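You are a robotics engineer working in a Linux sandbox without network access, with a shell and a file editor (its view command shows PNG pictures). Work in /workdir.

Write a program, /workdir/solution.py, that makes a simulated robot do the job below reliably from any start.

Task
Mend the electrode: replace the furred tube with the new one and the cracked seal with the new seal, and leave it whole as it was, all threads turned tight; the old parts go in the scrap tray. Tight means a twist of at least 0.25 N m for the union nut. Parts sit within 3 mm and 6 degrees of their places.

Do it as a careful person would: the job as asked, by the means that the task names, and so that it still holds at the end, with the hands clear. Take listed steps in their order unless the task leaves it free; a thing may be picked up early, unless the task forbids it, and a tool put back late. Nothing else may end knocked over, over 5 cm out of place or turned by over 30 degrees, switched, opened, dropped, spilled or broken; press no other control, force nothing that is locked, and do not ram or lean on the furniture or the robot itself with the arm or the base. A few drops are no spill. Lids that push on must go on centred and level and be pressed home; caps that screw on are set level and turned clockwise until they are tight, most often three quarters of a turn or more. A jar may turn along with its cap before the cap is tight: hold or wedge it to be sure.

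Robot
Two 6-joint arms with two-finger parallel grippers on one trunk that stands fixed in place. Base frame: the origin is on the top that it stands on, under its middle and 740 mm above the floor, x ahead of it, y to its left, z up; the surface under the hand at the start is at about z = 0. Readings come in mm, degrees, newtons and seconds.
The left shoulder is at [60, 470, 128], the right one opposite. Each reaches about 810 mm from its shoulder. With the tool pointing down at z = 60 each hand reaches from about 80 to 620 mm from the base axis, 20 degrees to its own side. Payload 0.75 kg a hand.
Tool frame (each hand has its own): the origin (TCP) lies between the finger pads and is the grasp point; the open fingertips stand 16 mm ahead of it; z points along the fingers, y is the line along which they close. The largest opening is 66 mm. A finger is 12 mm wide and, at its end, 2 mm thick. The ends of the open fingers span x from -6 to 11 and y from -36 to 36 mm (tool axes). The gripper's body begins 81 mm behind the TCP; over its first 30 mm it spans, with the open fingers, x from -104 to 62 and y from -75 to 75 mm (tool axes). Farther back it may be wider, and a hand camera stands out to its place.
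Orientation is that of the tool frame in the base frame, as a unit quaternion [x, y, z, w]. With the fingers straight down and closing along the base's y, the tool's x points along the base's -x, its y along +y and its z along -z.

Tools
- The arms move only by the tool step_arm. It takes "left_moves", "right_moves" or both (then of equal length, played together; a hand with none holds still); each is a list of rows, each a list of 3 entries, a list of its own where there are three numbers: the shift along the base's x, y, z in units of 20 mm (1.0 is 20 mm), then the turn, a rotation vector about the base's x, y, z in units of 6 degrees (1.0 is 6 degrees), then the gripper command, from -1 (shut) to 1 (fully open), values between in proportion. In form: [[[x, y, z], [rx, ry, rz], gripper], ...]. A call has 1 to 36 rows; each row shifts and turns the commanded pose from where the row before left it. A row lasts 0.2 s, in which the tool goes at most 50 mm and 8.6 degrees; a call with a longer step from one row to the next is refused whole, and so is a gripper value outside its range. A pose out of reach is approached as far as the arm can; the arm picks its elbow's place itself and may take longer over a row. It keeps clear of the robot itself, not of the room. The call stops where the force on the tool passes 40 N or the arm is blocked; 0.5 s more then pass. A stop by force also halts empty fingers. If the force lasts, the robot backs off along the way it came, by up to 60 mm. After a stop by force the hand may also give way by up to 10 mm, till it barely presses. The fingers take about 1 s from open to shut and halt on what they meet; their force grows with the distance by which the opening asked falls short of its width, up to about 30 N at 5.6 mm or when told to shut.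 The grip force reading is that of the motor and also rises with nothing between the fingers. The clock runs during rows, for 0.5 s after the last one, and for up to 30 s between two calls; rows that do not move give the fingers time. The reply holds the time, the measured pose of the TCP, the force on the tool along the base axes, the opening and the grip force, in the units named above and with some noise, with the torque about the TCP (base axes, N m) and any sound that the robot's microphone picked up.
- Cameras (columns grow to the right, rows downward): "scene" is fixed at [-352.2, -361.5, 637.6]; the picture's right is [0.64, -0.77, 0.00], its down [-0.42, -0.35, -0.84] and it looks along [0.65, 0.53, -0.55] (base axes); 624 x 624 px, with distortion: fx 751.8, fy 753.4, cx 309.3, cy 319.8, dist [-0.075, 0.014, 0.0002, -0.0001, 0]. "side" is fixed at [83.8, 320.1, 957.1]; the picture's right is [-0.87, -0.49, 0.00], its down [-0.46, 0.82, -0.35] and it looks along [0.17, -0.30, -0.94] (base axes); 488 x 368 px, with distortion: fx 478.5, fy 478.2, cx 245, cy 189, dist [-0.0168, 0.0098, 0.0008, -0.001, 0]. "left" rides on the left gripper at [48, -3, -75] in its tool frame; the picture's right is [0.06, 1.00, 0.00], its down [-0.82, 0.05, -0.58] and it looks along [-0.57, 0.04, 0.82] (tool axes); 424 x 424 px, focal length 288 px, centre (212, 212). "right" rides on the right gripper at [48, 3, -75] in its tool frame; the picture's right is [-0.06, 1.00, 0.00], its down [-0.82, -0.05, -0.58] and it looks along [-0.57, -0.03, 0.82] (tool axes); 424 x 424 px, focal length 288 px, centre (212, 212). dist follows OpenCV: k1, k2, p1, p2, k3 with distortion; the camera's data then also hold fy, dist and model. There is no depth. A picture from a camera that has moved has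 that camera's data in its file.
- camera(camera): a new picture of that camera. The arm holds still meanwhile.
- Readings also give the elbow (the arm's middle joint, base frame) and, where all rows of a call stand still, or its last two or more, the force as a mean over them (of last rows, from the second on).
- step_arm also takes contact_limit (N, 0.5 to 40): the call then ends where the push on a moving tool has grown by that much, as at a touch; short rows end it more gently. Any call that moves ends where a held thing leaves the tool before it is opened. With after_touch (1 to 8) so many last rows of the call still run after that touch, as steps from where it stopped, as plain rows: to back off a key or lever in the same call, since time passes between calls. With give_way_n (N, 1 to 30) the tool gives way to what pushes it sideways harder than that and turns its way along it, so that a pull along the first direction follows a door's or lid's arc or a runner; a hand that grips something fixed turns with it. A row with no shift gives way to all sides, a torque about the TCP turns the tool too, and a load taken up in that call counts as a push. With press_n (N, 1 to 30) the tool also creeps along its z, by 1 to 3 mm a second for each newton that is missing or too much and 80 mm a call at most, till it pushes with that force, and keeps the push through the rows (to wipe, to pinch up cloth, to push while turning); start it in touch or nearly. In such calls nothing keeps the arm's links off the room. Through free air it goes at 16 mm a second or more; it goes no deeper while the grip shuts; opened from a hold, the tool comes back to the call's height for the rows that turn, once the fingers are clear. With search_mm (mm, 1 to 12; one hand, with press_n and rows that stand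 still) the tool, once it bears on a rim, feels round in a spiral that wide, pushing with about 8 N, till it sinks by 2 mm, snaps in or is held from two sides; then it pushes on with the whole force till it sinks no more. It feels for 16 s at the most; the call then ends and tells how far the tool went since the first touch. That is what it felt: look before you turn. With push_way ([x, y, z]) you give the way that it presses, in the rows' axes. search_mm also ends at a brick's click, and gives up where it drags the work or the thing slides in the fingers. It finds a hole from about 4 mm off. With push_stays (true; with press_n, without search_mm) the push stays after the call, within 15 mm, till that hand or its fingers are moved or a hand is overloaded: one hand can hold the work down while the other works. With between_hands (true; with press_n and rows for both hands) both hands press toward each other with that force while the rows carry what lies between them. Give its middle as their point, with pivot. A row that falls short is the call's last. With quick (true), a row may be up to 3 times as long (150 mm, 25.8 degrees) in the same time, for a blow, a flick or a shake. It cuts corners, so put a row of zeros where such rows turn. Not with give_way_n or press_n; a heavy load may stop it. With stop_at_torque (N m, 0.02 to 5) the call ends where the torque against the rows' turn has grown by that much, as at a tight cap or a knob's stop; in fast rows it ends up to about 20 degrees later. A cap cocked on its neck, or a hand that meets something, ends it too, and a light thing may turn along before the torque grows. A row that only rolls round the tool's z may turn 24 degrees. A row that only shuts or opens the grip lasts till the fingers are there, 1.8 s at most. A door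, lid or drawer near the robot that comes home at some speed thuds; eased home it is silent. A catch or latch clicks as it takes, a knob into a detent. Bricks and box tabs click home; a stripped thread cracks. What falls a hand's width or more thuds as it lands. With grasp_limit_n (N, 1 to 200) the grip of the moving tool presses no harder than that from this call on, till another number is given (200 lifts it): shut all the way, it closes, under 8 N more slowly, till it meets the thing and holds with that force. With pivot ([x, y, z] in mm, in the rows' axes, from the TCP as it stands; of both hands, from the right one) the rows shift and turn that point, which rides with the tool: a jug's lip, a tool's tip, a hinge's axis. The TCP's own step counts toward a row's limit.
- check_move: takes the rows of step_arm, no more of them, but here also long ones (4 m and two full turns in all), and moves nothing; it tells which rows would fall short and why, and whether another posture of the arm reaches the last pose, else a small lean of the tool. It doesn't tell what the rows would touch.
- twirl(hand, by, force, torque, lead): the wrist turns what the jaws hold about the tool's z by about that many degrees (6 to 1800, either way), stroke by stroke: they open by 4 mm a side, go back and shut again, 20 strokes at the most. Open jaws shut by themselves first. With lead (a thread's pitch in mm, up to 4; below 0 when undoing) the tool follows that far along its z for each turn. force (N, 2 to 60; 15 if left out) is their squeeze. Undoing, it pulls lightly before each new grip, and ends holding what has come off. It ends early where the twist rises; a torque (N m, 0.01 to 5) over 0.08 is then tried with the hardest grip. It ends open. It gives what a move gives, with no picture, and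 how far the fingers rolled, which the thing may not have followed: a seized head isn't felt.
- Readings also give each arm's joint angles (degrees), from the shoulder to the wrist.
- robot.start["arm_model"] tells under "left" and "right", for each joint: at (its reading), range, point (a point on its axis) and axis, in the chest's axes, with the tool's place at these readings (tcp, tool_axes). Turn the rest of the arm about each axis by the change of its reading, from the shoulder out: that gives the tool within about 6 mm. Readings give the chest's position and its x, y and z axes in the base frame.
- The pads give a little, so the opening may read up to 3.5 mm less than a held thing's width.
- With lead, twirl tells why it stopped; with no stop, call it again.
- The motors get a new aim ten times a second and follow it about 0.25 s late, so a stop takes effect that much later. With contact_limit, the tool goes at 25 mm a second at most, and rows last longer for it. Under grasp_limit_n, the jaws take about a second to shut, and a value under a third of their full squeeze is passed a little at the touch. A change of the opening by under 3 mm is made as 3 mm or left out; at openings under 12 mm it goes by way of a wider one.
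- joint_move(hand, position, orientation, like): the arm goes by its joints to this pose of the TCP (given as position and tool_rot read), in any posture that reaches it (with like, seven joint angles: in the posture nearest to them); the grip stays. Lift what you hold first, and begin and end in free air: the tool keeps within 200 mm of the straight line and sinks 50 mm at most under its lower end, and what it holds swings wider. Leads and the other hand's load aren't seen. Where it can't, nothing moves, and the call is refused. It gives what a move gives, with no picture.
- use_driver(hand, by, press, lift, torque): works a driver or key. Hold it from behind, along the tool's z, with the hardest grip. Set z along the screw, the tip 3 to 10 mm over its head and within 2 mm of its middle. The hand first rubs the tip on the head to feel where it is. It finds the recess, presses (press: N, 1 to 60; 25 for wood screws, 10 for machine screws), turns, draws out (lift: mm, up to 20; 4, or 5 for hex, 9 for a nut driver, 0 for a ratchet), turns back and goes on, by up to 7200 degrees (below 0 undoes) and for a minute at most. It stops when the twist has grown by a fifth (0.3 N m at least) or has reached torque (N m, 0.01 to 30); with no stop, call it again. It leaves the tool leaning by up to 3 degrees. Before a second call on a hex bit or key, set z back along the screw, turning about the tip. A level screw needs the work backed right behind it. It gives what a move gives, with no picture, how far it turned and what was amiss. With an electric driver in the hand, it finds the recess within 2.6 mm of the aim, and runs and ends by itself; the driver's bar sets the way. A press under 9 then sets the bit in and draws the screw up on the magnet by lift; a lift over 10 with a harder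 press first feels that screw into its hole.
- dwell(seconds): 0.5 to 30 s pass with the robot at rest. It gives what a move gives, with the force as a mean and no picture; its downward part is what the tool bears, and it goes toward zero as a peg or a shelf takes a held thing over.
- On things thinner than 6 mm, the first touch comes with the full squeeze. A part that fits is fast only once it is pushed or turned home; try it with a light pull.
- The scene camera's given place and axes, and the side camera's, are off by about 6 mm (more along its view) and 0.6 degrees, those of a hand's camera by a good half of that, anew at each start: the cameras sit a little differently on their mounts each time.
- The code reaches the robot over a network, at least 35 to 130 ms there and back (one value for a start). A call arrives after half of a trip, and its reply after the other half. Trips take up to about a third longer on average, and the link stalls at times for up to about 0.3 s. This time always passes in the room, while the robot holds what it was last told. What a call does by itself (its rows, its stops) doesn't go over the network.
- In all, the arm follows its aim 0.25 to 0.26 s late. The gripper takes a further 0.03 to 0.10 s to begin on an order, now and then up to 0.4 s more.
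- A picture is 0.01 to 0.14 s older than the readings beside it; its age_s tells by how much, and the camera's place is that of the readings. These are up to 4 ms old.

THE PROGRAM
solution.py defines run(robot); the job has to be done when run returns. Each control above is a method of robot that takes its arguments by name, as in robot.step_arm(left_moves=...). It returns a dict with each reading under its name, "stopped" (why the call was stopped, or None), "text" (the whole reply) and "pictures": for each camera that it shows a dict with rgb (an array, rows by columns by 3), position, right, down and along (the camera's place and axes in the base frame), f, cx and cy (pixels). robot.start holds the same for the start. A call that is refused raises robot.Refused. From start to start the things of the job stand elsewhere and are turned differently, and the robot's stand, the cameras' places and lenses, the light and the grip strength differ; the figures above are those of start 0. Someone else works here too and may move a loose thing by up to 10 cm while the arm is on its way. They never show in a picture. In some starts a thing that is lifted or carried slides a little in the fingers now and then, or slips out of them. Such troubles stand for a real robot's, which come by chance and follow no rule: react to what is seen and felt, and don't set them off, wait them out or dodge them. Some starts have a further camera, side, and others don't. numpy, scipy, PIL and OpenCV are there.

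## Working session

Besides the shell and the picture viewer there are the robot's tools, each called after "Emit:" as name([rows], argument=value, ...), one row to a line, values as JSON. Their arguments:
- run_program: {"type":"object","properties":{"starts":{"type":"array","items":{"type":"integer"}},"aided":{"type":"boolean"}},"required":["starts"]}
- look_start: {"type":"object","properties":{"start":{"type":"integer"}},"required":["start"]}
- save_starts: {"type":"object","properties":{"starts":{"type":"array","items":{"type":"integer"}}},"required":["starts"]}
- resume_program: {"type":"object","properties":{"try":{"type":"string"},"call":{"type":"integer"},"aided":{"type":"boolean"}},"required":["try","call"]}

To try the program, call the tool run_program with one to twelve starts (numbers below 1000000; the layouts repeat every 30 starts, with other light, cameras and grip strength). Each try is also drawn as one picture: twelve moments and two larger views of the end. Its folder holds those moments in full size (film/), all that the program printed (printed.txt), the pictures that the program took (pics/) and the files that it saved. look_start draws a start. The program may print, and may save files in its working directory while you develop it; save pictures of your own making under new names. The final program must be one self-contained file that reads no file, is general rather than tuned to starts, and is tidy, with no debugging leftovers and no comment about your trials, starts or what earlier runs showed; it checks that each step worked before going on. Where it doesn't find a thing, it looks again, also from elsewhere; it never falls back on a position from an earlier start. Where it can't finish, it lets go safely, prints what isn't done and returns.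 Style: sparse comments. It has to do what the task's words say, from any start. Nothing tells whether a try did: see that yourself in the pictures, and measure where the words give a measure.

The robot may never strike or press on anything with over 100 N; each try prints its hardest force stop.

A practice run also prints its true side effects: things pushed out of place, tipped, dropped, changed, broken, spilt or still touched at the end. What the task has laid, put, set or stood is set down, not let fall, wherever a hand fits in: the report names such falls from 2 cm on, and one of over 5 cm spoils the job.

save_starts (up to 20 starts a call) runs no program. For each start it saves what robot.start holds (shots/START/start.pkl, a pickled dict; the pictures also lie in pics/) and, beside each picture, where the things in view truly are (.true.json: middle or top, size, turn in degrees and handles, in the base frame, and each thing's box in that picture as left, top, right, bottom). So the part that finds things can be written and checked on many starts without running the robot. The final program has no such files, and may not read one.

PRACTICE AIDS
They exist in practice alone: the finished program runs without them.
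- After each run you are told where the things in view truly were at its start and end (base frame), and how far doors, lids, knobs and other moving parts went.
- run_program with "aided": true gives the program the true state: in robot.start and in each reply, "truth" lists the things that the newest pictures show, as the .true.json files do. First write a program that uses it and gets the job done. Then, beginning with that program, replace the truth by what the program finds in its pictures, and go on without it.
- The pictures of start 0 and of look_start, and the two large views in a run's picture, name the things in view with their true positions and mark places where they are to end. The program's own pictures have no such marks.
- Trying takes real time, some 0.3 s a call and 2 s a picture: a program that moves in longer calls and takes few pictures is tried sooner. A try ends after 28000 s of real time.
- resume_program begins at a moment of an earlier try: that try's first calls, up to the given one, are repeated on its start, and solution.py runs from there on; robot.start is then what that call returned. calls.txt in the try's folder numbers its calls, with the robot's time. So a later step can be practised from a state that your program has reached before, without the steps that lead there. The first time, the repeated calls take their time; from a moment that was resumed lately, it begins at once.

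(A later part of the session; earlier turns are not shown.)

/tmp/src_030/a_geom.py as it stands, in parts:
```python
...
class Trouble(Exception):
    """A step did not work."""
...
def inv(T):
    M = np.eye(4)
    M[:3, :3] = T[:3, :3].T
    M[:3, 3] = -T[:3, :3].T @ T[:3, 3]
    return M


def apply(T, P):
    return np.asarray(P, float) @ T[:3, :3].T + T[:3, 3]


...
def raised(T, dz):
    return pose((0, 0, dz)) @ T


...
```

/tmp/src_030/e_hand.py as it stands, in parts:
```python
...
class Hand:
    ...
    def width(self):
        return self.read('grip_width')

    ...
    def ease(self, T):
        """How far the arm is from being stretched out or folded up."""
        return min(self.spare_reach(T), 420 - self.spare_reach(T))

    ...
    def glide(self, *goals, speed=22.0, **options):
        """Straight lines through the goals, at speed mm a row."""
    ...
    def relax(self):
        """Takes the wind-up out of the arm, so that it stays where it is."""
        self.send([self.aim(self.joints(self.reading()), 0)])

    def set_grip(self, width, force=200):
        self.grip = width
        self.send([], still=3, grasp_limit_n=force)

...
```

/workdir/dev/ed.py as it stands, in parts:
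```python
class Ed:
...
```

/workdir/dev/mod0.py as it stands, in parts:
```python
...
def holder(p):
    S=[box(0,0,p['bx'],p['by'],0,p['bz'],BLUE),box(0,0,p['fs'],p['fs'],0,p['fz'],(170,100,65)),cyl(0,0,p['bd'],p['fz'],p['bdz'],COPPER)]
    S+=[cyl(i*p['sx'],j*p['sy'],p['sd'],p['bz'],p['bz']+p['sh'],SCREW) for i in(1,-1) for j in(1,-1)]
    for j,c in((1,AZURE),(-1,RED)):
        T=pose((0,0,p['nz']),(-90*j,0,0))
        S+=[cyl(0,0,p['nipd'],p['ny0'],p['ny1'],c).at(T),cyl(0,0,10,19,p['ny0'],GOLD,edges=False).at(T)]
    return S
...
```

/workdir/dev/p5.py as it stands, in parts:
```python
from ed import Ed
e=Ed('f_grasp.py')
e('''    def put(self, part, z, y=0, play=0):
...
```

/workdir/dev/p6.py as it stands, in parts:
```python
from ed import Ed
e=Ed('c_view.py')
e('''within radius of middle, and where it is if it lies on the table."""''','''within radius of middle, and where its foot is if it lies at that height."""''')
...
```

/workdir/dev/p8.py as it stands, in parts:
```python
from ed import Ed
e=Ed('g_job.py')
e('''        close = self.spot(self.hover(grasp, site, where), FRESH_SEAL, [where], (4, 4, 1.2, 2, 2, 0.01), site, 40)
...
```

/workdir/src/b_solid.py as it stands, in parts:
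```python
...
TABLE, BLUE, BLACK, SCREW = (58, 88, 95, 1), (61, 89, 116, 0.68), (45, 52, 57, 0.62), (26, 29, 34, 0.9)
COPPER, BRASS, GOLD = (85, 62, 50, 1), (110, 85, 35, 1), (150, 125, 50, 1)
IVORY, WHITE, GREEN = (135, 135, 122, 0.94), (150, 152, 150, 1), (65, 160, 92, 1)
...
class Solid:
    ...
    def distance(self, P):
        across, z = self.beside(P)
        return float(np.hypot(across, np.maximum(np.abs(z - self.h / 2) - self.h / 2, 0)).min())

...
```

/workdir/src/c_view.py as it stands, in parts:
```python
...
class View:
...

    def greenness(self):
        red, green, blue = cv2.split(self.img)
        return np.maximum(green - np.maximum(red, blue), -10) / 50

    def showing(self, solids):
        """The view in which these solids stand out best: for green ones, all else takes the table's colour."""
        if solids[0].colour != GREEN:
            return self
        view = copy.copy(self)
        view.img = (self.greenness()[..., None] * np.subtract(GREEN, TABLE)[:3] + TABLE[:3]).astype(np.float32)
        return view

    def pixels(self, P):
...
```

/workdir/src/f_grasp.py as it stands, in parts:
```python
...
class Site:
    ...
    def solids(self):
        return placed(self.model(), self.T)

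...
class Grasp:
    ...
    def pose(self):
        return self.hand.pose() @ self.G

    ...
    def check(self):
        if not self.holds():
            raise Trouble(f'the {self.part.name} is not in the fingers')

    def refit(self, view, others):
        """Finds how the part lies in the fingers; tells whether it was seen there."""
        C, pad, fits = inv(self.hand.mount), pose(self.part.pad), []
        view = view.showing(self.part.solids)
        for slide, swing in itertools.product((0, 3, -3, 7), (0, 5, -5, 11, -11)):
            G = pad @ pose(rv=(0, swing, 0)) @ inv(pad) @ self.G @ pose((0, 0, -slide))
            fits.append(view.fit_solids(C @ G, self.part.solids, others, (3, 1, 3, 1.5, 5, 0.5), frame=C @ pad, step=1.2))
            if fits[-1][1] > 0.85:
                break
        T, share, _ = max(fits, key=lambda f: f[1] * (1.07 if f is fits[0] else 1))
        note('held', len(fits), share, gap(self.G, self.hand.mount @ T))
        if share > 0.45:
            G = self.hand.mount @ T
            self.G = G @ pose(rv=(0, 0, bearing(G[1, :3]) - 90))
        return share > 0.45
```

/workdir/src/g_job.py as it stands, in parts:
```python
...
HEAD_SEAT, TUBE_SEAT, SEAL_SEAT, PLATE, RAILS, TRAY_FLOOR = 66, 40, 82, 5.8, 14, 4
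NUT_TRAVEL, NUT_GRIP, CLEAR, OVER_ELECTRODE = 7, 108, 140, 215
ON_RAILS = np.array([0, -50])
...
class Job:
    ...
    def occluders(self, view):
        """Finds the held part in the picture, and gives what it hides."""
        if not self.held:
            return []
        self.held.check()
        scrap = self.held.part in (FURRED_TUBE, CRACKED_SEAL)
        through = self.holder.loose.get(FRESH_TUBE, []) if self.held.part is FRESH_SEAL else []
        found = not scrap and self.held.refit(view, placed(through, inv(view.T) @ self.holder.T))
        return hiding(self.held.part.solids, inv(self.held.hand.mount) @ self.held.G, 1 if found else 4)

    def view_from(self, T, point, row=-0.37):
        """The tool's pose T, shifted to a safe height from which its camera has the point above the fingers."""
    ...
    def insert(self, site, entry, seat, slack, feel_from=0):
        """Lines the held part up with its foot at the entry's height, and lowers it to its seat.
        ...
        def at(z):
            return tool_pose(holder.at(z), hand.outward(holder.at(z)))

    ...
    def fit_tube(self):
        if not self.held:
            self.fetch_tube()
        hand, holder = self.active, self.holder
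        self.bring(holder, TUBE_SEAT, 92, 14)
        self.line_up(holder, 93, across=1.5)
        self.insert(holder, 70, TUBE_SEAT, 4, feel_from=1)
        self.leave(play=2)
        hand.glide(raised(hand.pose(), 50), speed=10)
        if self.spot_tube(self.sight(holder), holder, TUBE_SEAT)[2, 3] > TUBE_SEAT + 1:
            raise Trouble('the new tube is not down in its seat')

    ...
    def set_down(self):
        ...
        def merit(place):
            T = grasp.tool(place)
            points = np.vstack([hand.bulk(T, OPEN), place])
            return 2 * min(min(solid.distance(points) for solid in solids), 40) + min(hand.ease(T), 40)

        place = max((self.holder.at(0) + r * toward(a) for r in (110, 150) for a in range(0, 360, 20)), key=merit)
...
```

```bash
cd /workdir/dev; cat > p9.py <<'EOF'
from ed import Ed
e=Ed('c_view.py')
e('''        """The view in which these solids stand out best: for green ones, all else takes the table's colour."""
        if solids[0].colour != GREEN:
            return self
        view = copy.copy(self)
        view.img = (self.greenness()[..., None] * np.subtract(GREEN, TABLE)[:3] + TABLE[:3]).astype(np.float32)
        return view
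''','''        """The view in which these solids stand out best.

        For green ones, all else takes the table's colour; for white ones, brass and copper are evened out.
        """
        view, (red, green, blue) = copy.copy(self), np.dsplit(self.img, 3)
        if solids[-1].colour == GREEN:
            greenness = np.maximum(green - np.maximum(red, blue), -10) / 50
            view.img = (greenness * np.subtract(GREEN, TABLE)[:3] + TABLE[:3]).astype(np.float32)
        elif solids[-1].colour == WHITE:
            warmth = np.clip(5 * (red - blue) / (red + blue + 30) - 0.4, 0, 1)
            view.img = ((1 - warmth) * self.img + 0.55 * warmth * BRASS[:3]).astype(np.float32)
        return view
''')
e('''    def greenness(self):
        red, green, blue = cv2.split(self.img)
        return np.maximum(green - np.maximum(red, blue), -10) / 50

''','')
e=Ed('f_grasp.py')
e('''        if share > 0.45:
            G =''','''        if share > 0.7:
            G =''')
e('return share > 0.45','return share > 0.7')
e=Ed('g_job.py')
e('''        self.held.check()
        self.active.relax()
        self.active.set_grip(self.held.part.width + 8, 200)
        self.held = None
        if opening > self.active.grip:
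            self.active.set_grip(opening)
''','''        hand, part = self.active, self.held.part
        self.held.check()
        for _ in range(3):
            hand.relax()
            hand.set_grip(part.width + 8)
            if hand.width() > part.width + 4:
                break
            # The fingers are hemmed in, and have to come up a little.
            hand.set_grip(0, part.force)
            hand.glide(raised(hand.pose(), 6), speed=4)
        else:
            raise Trouble('the fingers do not open')
        self.held = None
        if opening > hand.grip:
            hand.set_grip(opening)
''')
e('''        self.insert(holder, 70, TUBE_SEAT, 4, feel_from=1)
''','''        fingertips = apply(inv(self.held.G), (0, 0, 16))[2]
        self.insert(holder, 70, max(TUBE_SEAT, MOUTH + 4 - fingertips), 9, feel_from=np.inf)
''')
e('''NUT_TRAVEL, NUT_GRIP, CLEAR, OVER_ELECTRODE = 7, 108, 140, 215''','''MOUTH, NUT_TRAVEL, NUT_GRIP, CLEAR, OVER_ELECTRODE = 85, 7, 108, 140, 215''')
e('''            return 2 * min(min(solid.distance(points) for solid in solids), 40) + min(hand.ease(T), 40)
''','''            room = min(solid.distance(points) for solid in solids)
            return 2 * min(room, 40) + min(hand.ease(T), 40) - abs(place[0] - self.holder.at(0)[0] + 20) / 2
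''')
EOF
python p9.py; grep -n greenness ../src/*; python t_tube.py | cut -c1-200; cd ..; ./mk.sh dev/e13.py
```

```text
../src/c_view.py:29:            greenness = np.maximum(green - np.maximum(red, blue), -10) / 50
../src/c_view.py:30:            view.img = (greenness * np.subtract(GREEN, TABLE)[:3] + TABLE[:3]).astype(np.float32)
start 0 dev p50 0.17 p90 0.84 p99 2.73 n>3: 3 share p1 0.58 p10 0.86 p50 0.94 fits 2.8
start 1 dev p50 0.88 p90 2.89 p99 7.80 n>3: 52 share p1 0.59 p10 0.85 p50 0.93 fits 3.4
median off nominal [ 1.72 -0.02 -0.83] [1.19 0.26 1.16]
025_start1 [ 2.5 -0.5 -0.5] [[0.8, 0.3, 0.0, 2.7, 2.4], [1.0, 1.1, 2.2, 4.0, 3.8]] [0.93, 0.89, 0.91, 0.92, 0.94]
026_start76 [ 2.9  0.2 -0.4] [[0.5, 0.1, 0.0, 0.1, 0.1], [0.7, 4.6, 0.3, 0.7, 1.8]] [0.91, 0.91, 0.92, 0.99, 0.99]
026_start77 [ 2.8 -0.   0.7] [[0.5, 0.1, 0.0, 0.8, 1.3], [0.1, 0.9, 1.0, 2.9, 3.9]] [0.99, 1.0, 0.99, 1.0, 0.97]
028_start101 [ 2.  -0.1 -1.9] [[0.5, 2.8, 2.8, 0.6, 0.1, 0.4], [1.5, 7.1, 7.1, 1.5, 0.8, 1.1]] [0.73, 0.65, 0.69, 0.81, 0.87, 0.87]
028_start106 [ 1.1  0.2 -1.9] [[0.1, 0.0, 0.0, 0.1, 0.1], [2.4, 0.7, 0.9, 0.6, 3.0]] [0.9, 0.88, 0.86, 0.95, 0.94]
028_start108 [ 1.5 -0.2  0.9] [[0.0, 0.1, 0.2, 1.8, 0.9], [0.4, 0.8, 0.5, 5.1, 4.9]] [0.84, 0.85, 0.78, 0.89, 0.94]
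029_start111 [ 3.3 -0.1  0.1] [[0.8, 0.1, 0.2, 0.1, 0.2], [0.6, 0.2, 0.9, 2.3, 8.6]] [0.9, 0.94, 0.97, 0.97, 0.98]
029_start112 [2.3 0.1 1.2] [[0.2, 0.1, 0.1, 0.7, 3.8], [8.5, 10.0, 10.1, 2.4, 3.7]] [0.97, 0.97, 0.96, 0.97, 0.87]
029_start115 [ 3.  -0.  -0.5] [[3.0, 0.1, 0.6, 0.3, 0.0], [8.8, 0.4, 1.1, 0.1, 0.7]] [0.66, 0.7, 0.78, 0.85, 0.87]
029_start116 [ 2.  -0.1  0.8] [[0.1, 0.1, 0.4, 2.8, 2.7], [0.4, 0.8, 0.3, 3.9, 3.7]] [0.92, 0.89, 0.92, 0.87, 0.86]
029_start121 [ 3.4 -0.1  1.5] [[1.2, 0.2, 0.1, 0.6, 0.3], [0.2, 1.0, 1.1, 3.5, 0.5]] [0.97, 0.97, 0.97, 0.92, 0.93]
030_start124 [ 0.3  0.3 -0.1] [[0.2, 0.0, 0.1, 0.2, 0.1], [3.7, 3.7, 3.6, 2.2, 1.9]] [0.98, 0.98, 0.99, 1.0, 0.99]
031_start134 [ 2.  -0.2  0.3] [[0.2, 0.2, 0.0, 0.2, 0.5], [3.5, 3.6, 3.2, 3.6, 1.6]] [0.93, 0.95, 0.96, 0.94, 0.97]
031_start137 [1.8 0.3 0.6] [[0.3, 0.1, 0.1, 0.0, 0.2], [3.5, 0.6, 0.6, 0.6, 0.8]] [0.98, 0.97, 0.98, 0.99, 0.99]
031_start138 [ 1.5 -0.2 -0.7] [[0.2, 0.1, 0.1, 0.1, 0.2], [0.6, 3.4, 0.8, 4.8, 3.0]] [0.98, 1.0, 0.97, 0.99, 1.0]
032_start144 [0. 0. 0.] [[0.0, 1.9, 0.0, 2.0, 0.0, 0.0, 0.0], [6.3, 2.0, 6.3, 2.1, 6.3, 6.3, 6.3]] [0.61, 0.74, 0.58, 0.7, 0.6, 0.68, 0.68]
032_start149 [ 2.5  0.1 -1.7] [[0.3, 0.0, 0.1, 0.1, 0.5], [3.4, 0.9, 0.6, 0.5, 1.6]] [0.97, 0.88, 0.91, 0.84, 0.8]
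032_start150 [2.5 0.  0.5] [[0.2, 0.1, 0.1, 0.8, 0.6], [0.1, 0.8, 4.7, 4.5, 2.0]] [0.99, 1.0, 0.99, 0.97, 0.96]
033_start140 [ 2.  -0.2 -1.3] [[1.0, 0.5, 0.7, 0.0, 0.2], [0.6, 2.9, 3.0, 1.5, 1.4]] [0.92, 0.89, 0.87, 0.93, 0.96]
033_start148 [ 1.7 -0.2 -0.4] [[0.1, 0.2, 0.1, 0.2, 0.1], [3.2, 0.4, 3.7, 4.1, 3.9]] [0.98, 1.0, 0.99, 1.0, 1.0]
033_start152 [ 4. -0. -3.] [[0.1, 0.1, 0.0, 0.1, 0.1], [1.3, 3.8, 3.9, 0.9, 0.9]] [0.97, 0.98, 0.98, 0.91, 0.92]
034_start159 [-3.3 -0.2  0.6] [[0.0], [3.8]] [0.87]
034_start161 [0. 0. 0.] [[0.0, 0.0, 0.0, 0.0, 0.0, 0.0, 0.0, 5.9], [6.3, 6.3, 6.3, 6.3, 6.3, 6.3, 6.3, 11.6]] [0.5, 0.48, 0.45, 0.58, 0.63, 0.55, 0.49, 0.83]
```

Emit:
run_program(starts=[161,144,163,164,165,166,167,168,169,170,171,172], aided=true)

```text
start 161: the program ran to its end; ended at 426 s after 330 calls; force stops 0; side effects: none; picture: runs/035_start161/film.png
truly, at the start (base frame, mm): new tube middle [140.0, -162.0, 49.0], turned -90.0 degrees; new seal middle [140.0, -212.0, 17.0], turned -90.0 degrees; electrode shank middle [160.0, 0.0, 113.0], turned -90.0 degrees; spatter guard middle [160.0, 0.0, 122.0], turned -90.0 degrees; union nut middle [160.0, 0.0, 91.0], turned -90.0 degrees; electrode tip middle [160.0, 0.0, 162.0], turned -90.0 degrees; scrap tray top [270.0, -200.0, 4.0], turned -90.0 degrees; scrap tray middle [270.0, -200.0, 13.0], turned -90.0 degrees; electrode holder middle [160.0, 0.0, 43.0], turned -90.0 degrees; leaflet middle [418.0, 144.0, 133.0], turned -102.0 degrees
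truly, at the end (base frame, mm): new tube middle [160.0, 0.0, 83.0], turned -89.0 degrees; new seal middle [160.0, 0.0, 85.0], turned -88.0 degrees; electrode shank middle [160.0, 0.0, 113.0], turned -90.0 degrees; spatter guard middle [160.0, 1.0, 121.0], turned -143.0 degrees; union nut middle [160.0, 0.0, 90.0], turned -141.0 degrees; electrode tip middle [160.0, 0.0, 162.0], turned -90.0 degrees; furred tube middle [255.0, -197.0, 9.0], turned -23.0 degrees; cracked seal middle [281.0, -217.0, 7.0], turned -75.0 degrees; scrap tray top [272.0, -196.0, 4.0], turned -90.0 degrees; leaflet middle [418.0, 144.0, 133.0], turned -102.0 degrees; scrap tray middle [272.0, -196.0, 13.0], turned -90.0 degrees; electrode holder middle [160.0, 0.0, 43.0], turned -91.0 degrees
The electrode is mended.

start 144: the program ran to its end; ended at 449 s after 330 calls; force stops 0; side effects: none; picture: runs/035_start144/film.png
truly, at the start (base frame, mm): new tube middle [140.0, -162.0, 49.0], turned -90.0 degrees; new seal middle [140.0, -212.0, 17.0], turned -90.0 degrees; electrode shank middle [160.0, 0.0, 113.0], turned -90.0 degrees; spatter guard middle [160.0, 0.0, 122.0], turned -90.0 degrees; union nut middle [160.0, 0.0, 91.0], turned -90.0 degrees; electrode tip middle [160.0, 0.0, 162.0], turned -90.0 degrees; scrap tray top [152.0, -301.0, 4.0], turned 180.0 degrees; scrap tray middle [152.0, -301.0, 13.0], turned 180.0 degrees
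truly, at the end (base frame, mm): new tube middle [160.0, 0.0, 83.0], turned -88.0 degrees; new seal middle [160.0, 0.0, 85.0], turned -85.0 degrees; electrode shank middle [160.0, 0.0, 113.0], turned -91.0 degrees; spatter guard middle [160.0, 0.0, 121.0], turned -139.0 degrees; union nut middle [160.0, 0.0, 90.0], turned -140.0 degrees; electrode tip middle [160.0, 0.0, 162.0], turned -91.0 degrees; furred tube middle [145.0, -281.0, 9.0], turned -102.0 degrees; cracked seal middle [175.0, -319.0, 7.0], turned -71.0 degrees; scrap tray top [157.0, -301.0, 4.0], turned 180.0 degrees; scrap tray middle [157.0, -301.0, 13.0], turned 180.0 degrees; leaflet middle [494.0, 56.0, 133.0], turned -88.0 degrees; electrode holder middle [160.0, 0.0, 43.0], turned -91.0 degrees
The electrode is mended.

start 163: the program ran to its end; ended at 432 s after 318 calls; force stops 0; side effects: none; picture: runs/035_start163/film.png
truly, at the start (base frame, mm): new tube middle [190.0, -112.0, 49.0], turned -90.0 degrees; new seal middle [190.0, -162.0, 17.0], turned -90.0 degrees; electrode shank middle [210.0, 50.0, 113.0], turned -90.0 degrees; spatter guard middle [210.0, 50.0, 122.0], turned -90.0 degrees; union nut middle [210.0, 50.0, 91.0], turned -90.0 degrees; electrode tip middle [210.0, 50.0, 162.0], turned -90.0 degrees; scrap tray top [320.0, -150.0, 4.0], turned -90.0 degrees; electrode holder middle [210.0, 50.0, 43.0], turned -90.0 degrees; leaflet middle [441.0, 176.0, 133.0], turned -84.0 degrees; scrap tray middle [320.0, -150.0, 13.0], turned -90.0 degrees
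truly, at the end (base frame, mm): new tube middle [210.0, 50.0, 83.0], turned -89.0 degrees; new seal middle [210.0, 50.0, 85.0], turned -71.0 degrees; electrode shank middle [210.0, 50.0, 113.0], turned -91.0 degrees; spatter guard middle [210.0, 50.0, 121.0], turned -140.0 degrees; union nut middle [210.0, 50.0, 90.0], turned -137.0 degrees; electrode tip middle [210.0, 50.0, 162.0], turned -91.0 degrees; furred tube middle [302.0, -142.0, 9.0], turned -17.0 degrees; cracked seal middle [334.0, -152.0, 7.0], turned -70.0 degrees; scrap tray top [322.0, -144.0, 4.0], turned -90.0 degrees; leaflet middle [441.0, 176.0, 133.0], turned -84.0 degrees; scrap tray middle [322.0, -144.0, 13.0], turned -90.0 degrees; electrode holder middle [210.0, 50.0, 43.0], turned -91.0 degrees
The electrode is mended.

start 164: the program ran to its end; ended at 160 s after 118 calls; force stops 0; side effects: none; picture: runs/035_start164/film.png
truly, at the start (base frame, mm): new tube middle [240.0, -162.0, 49.0], turned -90.0 degrees; new seal middle [242.0, -209.0, 17.0], turned -93.0 degrees; electrode shank middle [260.0, 0.0, 113.0], turned -90.0 degrees; spatter guard middle [260.0, 0.0, 122.0], turned -90.0 degrees; union nut middle [260.0, 0.0, 91.0], turned -90.0 degrees; electrode tip middle [260.0, 0.0, 162.0], turned -90.0 degrees; scrap tray top [370.0, -200.0, 4.0], turned -90.0 degrees; electrode holder middle [260.0, 0.0, 43.0], turned -90.0 degrees; scrap tray middle [370.0, -200.0, 13.0], turned -90.0 degrees; leaflet middle [593.0, -52.0, 133.0], turned -105.0 degrees
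truly, at the end (base frame, mm): new tube middle [240.0, -162.0, 49.0], turned -90.0 degrees; new seal middle [242.0, -209.0, 17.0], turned -93.0 degrees; electrode shank middle [260.0, 0.0, 113.0], turned -114.0 degrees; spatter guard middle [260.0, 1.0, 129.0], turned 40.0 degrees; union nut middle [260.0, 0.0, 98.0], turned 43.0 degrees; electrode tip middle [204.0, 224.0, 10.0], turned -88.0 degrees; scrap tray top [370.0, -200.0, 4.0], turned -90.0 degrees; scrap tray middle [370.0, -200.0, 13.0], turned -90.0 degrees; electrode holder middle [260.0, 0.0, 43.0], turned -90.0 degrees
Stopped: the head is not where it was. Not done: standing the head in its rest, laying the furred tube in the tray, laying the cracked seal in the tray, fitting the new tube, fitting the new seal, putting the head back, tightening the union nut, taking the hands clear.

start 165: the program ran to its end; ended at 445 s after 320 calls; force stops 0; side effects: none; picture: runs/035_start165/film.png
truly, at the start (base frame, mm): new tube middle [240.0, -62.0, 49.0], turned -90.0 degrees; new seal middle [240.0, -112.0, 17.0], turned -90.0 degrees; electrode shank middle [260.0, 100.0, 113.0], turned -90.0 degrees; spatter guard middle [260.0, 100.0, 122.0], turned -90.0 degrees; union nut middle [260.0, 100.0, 91.0], turned -90.0 degrees; electrode tip middle [260.0, 100.0, 162.0], turned -90.0 degrees; scrap tray top [370.0, -100.0, 4.0], turned -90.0 degrees; electrode holder middle [260.0, 100.0, 43.0], turned -90.0 degrees; scrap tray middle [370.0, -100.0, 13.0], turned -90.0 degrees; leaflet middle [504.0, 216.0, 133.0], turned -96.0 degrees
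truly, at the end (base frame, mm): new tube middle [260.0, 100.0, 83.0], turned -80.0 degrees; new seal middle [260.0, 100.0, 85.0], turned -65.0 degrees; electrode shank middle [260.0, 100.0, 113.0], turned -90.0 degrees; spatter guard middle [260.0, 100.0, 121.0], turned -136.0 degrees; union nut middle [260.0, 100.0, 90.0], turned -134.0 degrees; electrode tip middle [260.0, 100.0, 162.0], turned -90.0 degrees; furred tube middle [358.0, -107.0, 9.0], turned -22.0 degrees; cracked seal middle [389.0, -113.0, 7.0], turned -168.0 degrees; scrap tray top [373.0, -100.0, 4.0], turned -90.0 degrees; leaflet middle [504.0, 216.0, 133.0], turned -96.0 degrees; electrode holder middle [260.0, 100.0, 43.0], turned -90.0 degrees; scrap tray middle [373.0, -100.0, 13.0], turned -90.0 degrees
The electrode is mended.

start 166: the program ran to its end; ended at 426 s after 333 calls; force stops 0; side effects: none; picture: runs/035_start166/film.png
truly, at the start (base frame, mm): new tube middle [240.0, -112.0, 49.0], turned -90.0 degrees; new seal middle [240.0, -162.0, 17.0], turned -90.0 degrees; electrode shank middle [260.0, 50.0, 113.0], turned -90.0 degrees; spatter guard middle [260.0, 50.0, 122.0], turned -90.0 degrees; union nut middle [260.0, 50.0, 91.0], turned -90.0 degrees; electrode tip middle [260.0, 50.0, 162.0], turned -90.0 degrees; scrap tray top [370.0, -150.0, 4.0], turned -90.0 degrees; electrode holder middle [260.0, 50.0, 43.0], turned -90.0 degrees; scrap tray middle [370.0, -150.0, 13.0], turned -90.0 degrees; leaflet middle [531.0, 202.0, 133.0], turned -77.0 degrees
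truly, at the end (base frame, mm): new tube middle [260.0, 50.0, 83.0], turned -85.0 degrees; new seal middle [260.0, 50.0, 85.0], turned -78.0 degrees; electrode shank middle [260.0, 50.0, 113.0], turned -90.0 degrees; spatter guard middle [260.0, 50.0, 121.0], turned -133.0 degrees; union nut middle [260.0, 50.0, 90.0], turned -131.0 degrees; electrode tip middle [260.0, 50.0, 162.0], turned -90.0 degrees; furred tube middle [358.0, -148.0, 9.0], turned -22.0 degrees; cracked seal middle [393.0, -143.0, 7.0], turned -71.0 degrees; scrap tray top [374.0, -145.0, 4.0], turned -90.0 degrees; leaflet middle [531.0, 202.0, 133.0], turned -77.0 degrees; scrap tray middle [374.0, -145.0, 13.0], turned -90.0 degrees; electrode holder middle [260.0, 50.0, 43.0], turned -90.0 degrees
The electrode is mended.

start 167: the program ran to its end; ended at 421 s after 339 calls; force stops 0; side effects: none; picture: runs/035_start167/film.png
truly, at the start (base frame, mm): new tube middle [290.0, -12.0, 49.0], turned -90.0 degrees; new seal middle [290.0, -62.0, 17.0], turned -90.0 degrees; electrode shank middle [310.0, 150.0, 113.0], turned -90.0 degrees; spatter guard middle [310.0, 150.0, 122.0], turned -90.0 degrees; union nut middle [310.0, 150.0, 91.0], turned -90.0 degrees; electrode tip middle [310.0, 150.0, 162.0], turned -90.0 degrees; scrap tray top [420.0, -50.0, 4.0], turned -90.0 degrees; electrode holder middle [310.0, 150.0, 43.0], turned -90.0 degrees; scrap tray middle [420.0, -50.0, 13.0], turned -90.0 degrees; leaflet middle [645.0, 103.0, 133.0], turned -84.0 degrees
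truly, at the end (base frame, mm): new tube middle [310.0, 150.0, 83.0], turned -77.0 degrees; new seal middle [310.0, 150.0, 85.0], turned -61.0 degrees; electrode shank middle [309.0, 150.0, 113.0], turned -89.0 degrees; spatter guard middle [310.0, 150.0, 121.0], turned -132.0 degrees; union nut middle [310.0, 150.0, 90.0], turned -133.0 degrees; electrode tip middle [309.0, 150.0, 162.0], turned -89.0 degrees; furred tube middle [437.0, -50.0, 9.0], turned -158.0 degrees; cracked seal middle [401.0, -53.0, 7.0], turned -124.0 degrees; scrap tray top [421.0, -56.0, 4.0], turned -90.0 degrees; electrode holder middle [310.0, 150.0, 43.0], turned -90.0 degrees
The electrode is mended.

start 168: the program ran to its end; ended at 439 s after 326 calls; force stops 0; side effects: none; picture: runs/035_start168/film.png
truly, at the start (base frame, mm): new tube middle [240.0, -162.0, 49.0], turned -90.0 degrees; new seal middle [240.0, -212.0, 17.0], turned -90.0 degrees; electrode shank middle [260.0, 0.0, 113.0], turned -90.0 degrees; spatter guard middle [260.0, 0.0, 122.0], turned -90.0 degrees; union nut middle [260.0, 0.0, 91.0], turned -90.0 degrees; electrode tip middle [260.0, 0.0, 162.0], turned -90.0 degrees; scrap tray top [370.0, -200.0, 4.0], turned -90.0 degrees; electrode holder middle [260.0, 0.0, 43.0], turned -90.0 degrees; scrap tray middle [370.0, -200.0, 13.0], turned -90.0 degrees; leaflet middle [606.0, 8.0, 133.0], turned -79.0 degrees
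truly, at the end (base frame, mm): new tube middle [260.0, 0.0, 83.0], turned -82.0 degrees; new seal middle [260.0, 0.0, 85.0], turned -80.0 degrees; electrode shank middle [260.0, 0.0, 113.0], turned -92.0 degrees; spatter guard middle [260.0, 0.0, 121.0], turned -137.0 degrees; union nut middle [260.0, 0.0, 90.0], turned -137.0 degrees; electrode tip middle [260.0, 0.0, 162.0], turned -92.0 degrees; furred tube middle [350.0, -197.0, 9.0], turned -23.0 degrees; cracked seal middle [376.0, -218.0, 7.0], turned -74.0 degrees; scrap tray top [369.0, -196.0, 4.0], turned -90.0 degrees; scrap tray middle [369.0, -196.0, 13.0], turned -90.0 degrees; electrode holder middle [260.0, 0.0, 43.0], turned -91.0 degrees
The electrode is mended.

start 169: the program ran to its end; ended at 437 s after 326 calls; force stops 0; side effects: none; picture: runs/035_start169/film.png
truly, at the start (base frame, mm): new tube middle [190.0, -62.0, 49.0], turned -90.0 degrees; new seal middle [198.0, -111.0, 17.0], turned -91.0 degrees; electrode shank middle [210.0, 100.0, 113.0], turned -90.0 degrees; spatter guard middle [210.0, 100.0, 122.0], turned -90.0 degrees; union nut middle [210.0, 100.0, 91.0], turned -90.0 degrees; electrode tip middle [210.0, 100.0, 162.0], turned -90.0 degrees; scrap tray top [320.0, -100.0, 4.0], turned -90.0 degrees; leaflet middle [447.0, 255.0, 133.0], turned -86.0 degrees; scrap tray middle [320.0, -100.0, 13.0], turned -90.0 degrees; electrode holder middle [210.0, 100.0, 43.0], turned -90.0 degrees
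truly, at the end (base frame, mm): new tube middle [210.0, 100.0, 83.0], turned -83.0 degrees; new seal middle [210.0, 100.0, 85.0], turned -82.0 degrees; electrode shank middle [210.0, 100.0, 113.0], turned -89.0 degrees; spatter guard middle [210.0, 100.0, 121.0], turned -135.0 degrees; union nut middle [210.0, 100.0, 90.0], turned -134.0 degrees; electrode tip middle [210.0, 100.0, 162.0], turned -89.0 degrees; furred tube middle [310.0, -95.0, 8.0], turned -19.0 degrees; cracked seal middle [343.0, -96.0, 7.0], turned -115.0 degrees; scrap tray top [324.0, -97.0, 4.0], turned -90.0 degrees; leaflet middle [447.0, 255.0, 133.0], turned -86.0 degrees; electrode holder middle [210.0, 100.0, 43.0], turned -90.0 degrees; scrap tray middle [324.0, -97.0, 13.0], turned -90.0 degrees
The electrode is mended.

start 170: the program ran to its end; ended at 652 s after 516 calls; force stops 0; side effects: none; picture: runs/035_start170/film.png
truly, at the start (base frame, mm): new tube middle [140.0, -12.0, 49.0], turned -90.0 degrees; new seal middle [140.0, -62.0, 17.0], turned -90.0 degrees; electrode shank middle [160.0, 150.0, 113.0], turned -90.0 degrees; spatter guard middle [160.0, 150.0, 122.0], turned -90.0 degrees; union nut middle [160.0, 150.0, 91.0], turned -90.0 degrees; electrode tip middle [160.0, 150.0, 162.0], turned -90.0 degrees; scrap tray top [270.0, -50.0, 4.0], turned -90.0 degrees; electrode holder middle [160.0, 150.0, 43.0], turned -90.0 degrees; leaflet middle [502.0, 93.0, 133.0], turned -101.0 degrees
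truly, at the end (base frame, mm): new tube middle [160.0, 150.0, 83.0], turned -87.0 degrees; new seal middle [160.0, 150.0, 85.0], turned -85.0 degrees; electrode shank middle [160.0, 150.0, 113.0], turned -89.0 degrees; spatter guard middle [160.0, 150.0, 121.0], turned -140.0 degrees; union nut middle [160.0, 150.0, 90.0], turned -136.0 degrees; electrode tip middle [160.0, 150.0, 162.0], turned -89.0 degrees; furred tube middle [277.0, -57.0, 9.0], turned 19.0 degrees; cracked seal middle [252.0, -80.0, 7.0], turned -114.0 degrees; scrap tray top [270.0, -54.0, 4.0], turned -91.0 degrees; electrode holder middle [160.0, 150.0, 43.0], turned -90.0 degrees; leaflet middle [502.0, 93.0, 133.0], turned -101.0 degrees; scrap tray middle [270.0, -54.0, 13.0], turned -91.0 degrees
The electrode is mended.

start 171: the program ran to its end; ended at 437 s after 340 calls; force stops 0; side effects: none; picture: runs/035_start171/film.png
truly, at the start (base frame, mm): new tube middle [190.0, -112.0, 49.0], turned -90.0 degrees; new seal middle [196.0, -161.0, 17.0], turned -93.0 degrees; electrode shank middle [210.0, 50.0, 113.0], turned -90.0 degrees; spatter guard middle [210.0, 50.0, 122.0], turned -90.0 degrees; union nut middle [210.0, 50.0, 91.0], turned -90.0 degrees; electrode tip middle [210.0, 50.0, 162.0], turned -90.0 degrees; scrap tray top [320.0, -150.0, 4.0], turned -90.0 degrees; electrode holder middle [210.0, 50.0, 43.0], turned -90.0 degrees; scrap tray middle [320.0, -150.0, 13.0], turned -90.0 degrees; leaflet middle [544.0, 85.0, 133.0], turned -79.0 degrees
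truly, at the end (base frame, mm): new tube middle [210.0, 50.0, 83.0], turned -88.0 degrees; new seal middle [210.0, 50.0, 85.0], turned -98.0 degrees; electrode shank middle [211.0, 50.0, 113.0], turned -90.0 degrees; spatter guard middle [210.0, 50.0, 121.0], turned -134.0 degrees; union nut middle [210.0, 50.0, 90.0], turned -133.0 degrees; electrode tip middle [211.0, 50.0, 162.0], turned -90.0 degrees; furred tube middle [307.0, -164.0, 9.0], turned 156.0 degrees; cracked seal middle [304.0, -114.0, 7.0], turned -83.0 degrees; scrap tray top [324.0, -142.0, 4.0], turned -90.0 degrees; scrap tray middle [324.0, -142.0, 13.0], turned -90.0 degrees; electrode holder middle [210.0, 50.0, 43.0], turned -91.0 degrees; leaflet middle [544.0, 85.0, 133.0], turned -79.0 degrees
The electrode is mended.

start 172: the program ran to its end; ended at 430 s after 320 calls; force stops 0; side effects: none; picture: runs/035_start172/film.png
truly, at the start (base frame, mm): new tube middle [240.0, -62.0, 49.0], turned -90.0 degrees; new seal middle [240.0, -112.0, 17.0], turned -90.0 degrees; electrode shank middle [260.0, 100.0, 113.0], turned -90.0 degrees; spatter guard middle [260.0, 100.0, 122.0], turned -90.0 degrees; union nut middle [260.0, 100.0, 91.0], turned -90.0 degrees; electrode tip middle [260.0, 100.0, 162.0], turned -90.0 degrees; scrap tray top [370.0, -100.0, 4.0], turned -90.0 degrees; electrode holder middle [260.0, 100.0, 43.0], turned -90.0 degrees; scrap tray middle [370.0, -100.0, 13.0], turned -90.0 degrees; leaflet middle [534.0, 219.0, 133.0], turned -104.0 degrees
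truly, at the end (base frame, mm): new tube middle [260.0, 101.0, 83.0], turned -80.0 degrees; new seal middle [260.0, 100.0, 85.0], turned -52.0 degrees; electrode shank middle [260.0, 100.0, 113.0], turned -91.0 degrees; spatter guard middle [260.0, 101.0, 121.0], turned -133.0 degrees; union nut middle [260.0, 100.0, 90.0], turned -133.0 degrees; electrode tip middle [260.0, 100.0, 162.0], turned -91.0 degrees; furred tube middle [357.0, -108.0, 9.0], turned -22.0 degrees; cracked seal middle [381.0, -136.0, 7.0], turned -161.0 degrees; scrap tray top [372.0, -101.0, 4.0], turned -90.0 degrees; electrode holder middle [260.0, 100.0, 43.0], turned -90.0 degrees; leaflet middle [534.0, 219.0, 133.0], turned -104.0 degrees; scrap tray middle [372.0, -101.0, 13.0], turned -90.0 degrees
The electrode is mended.
```

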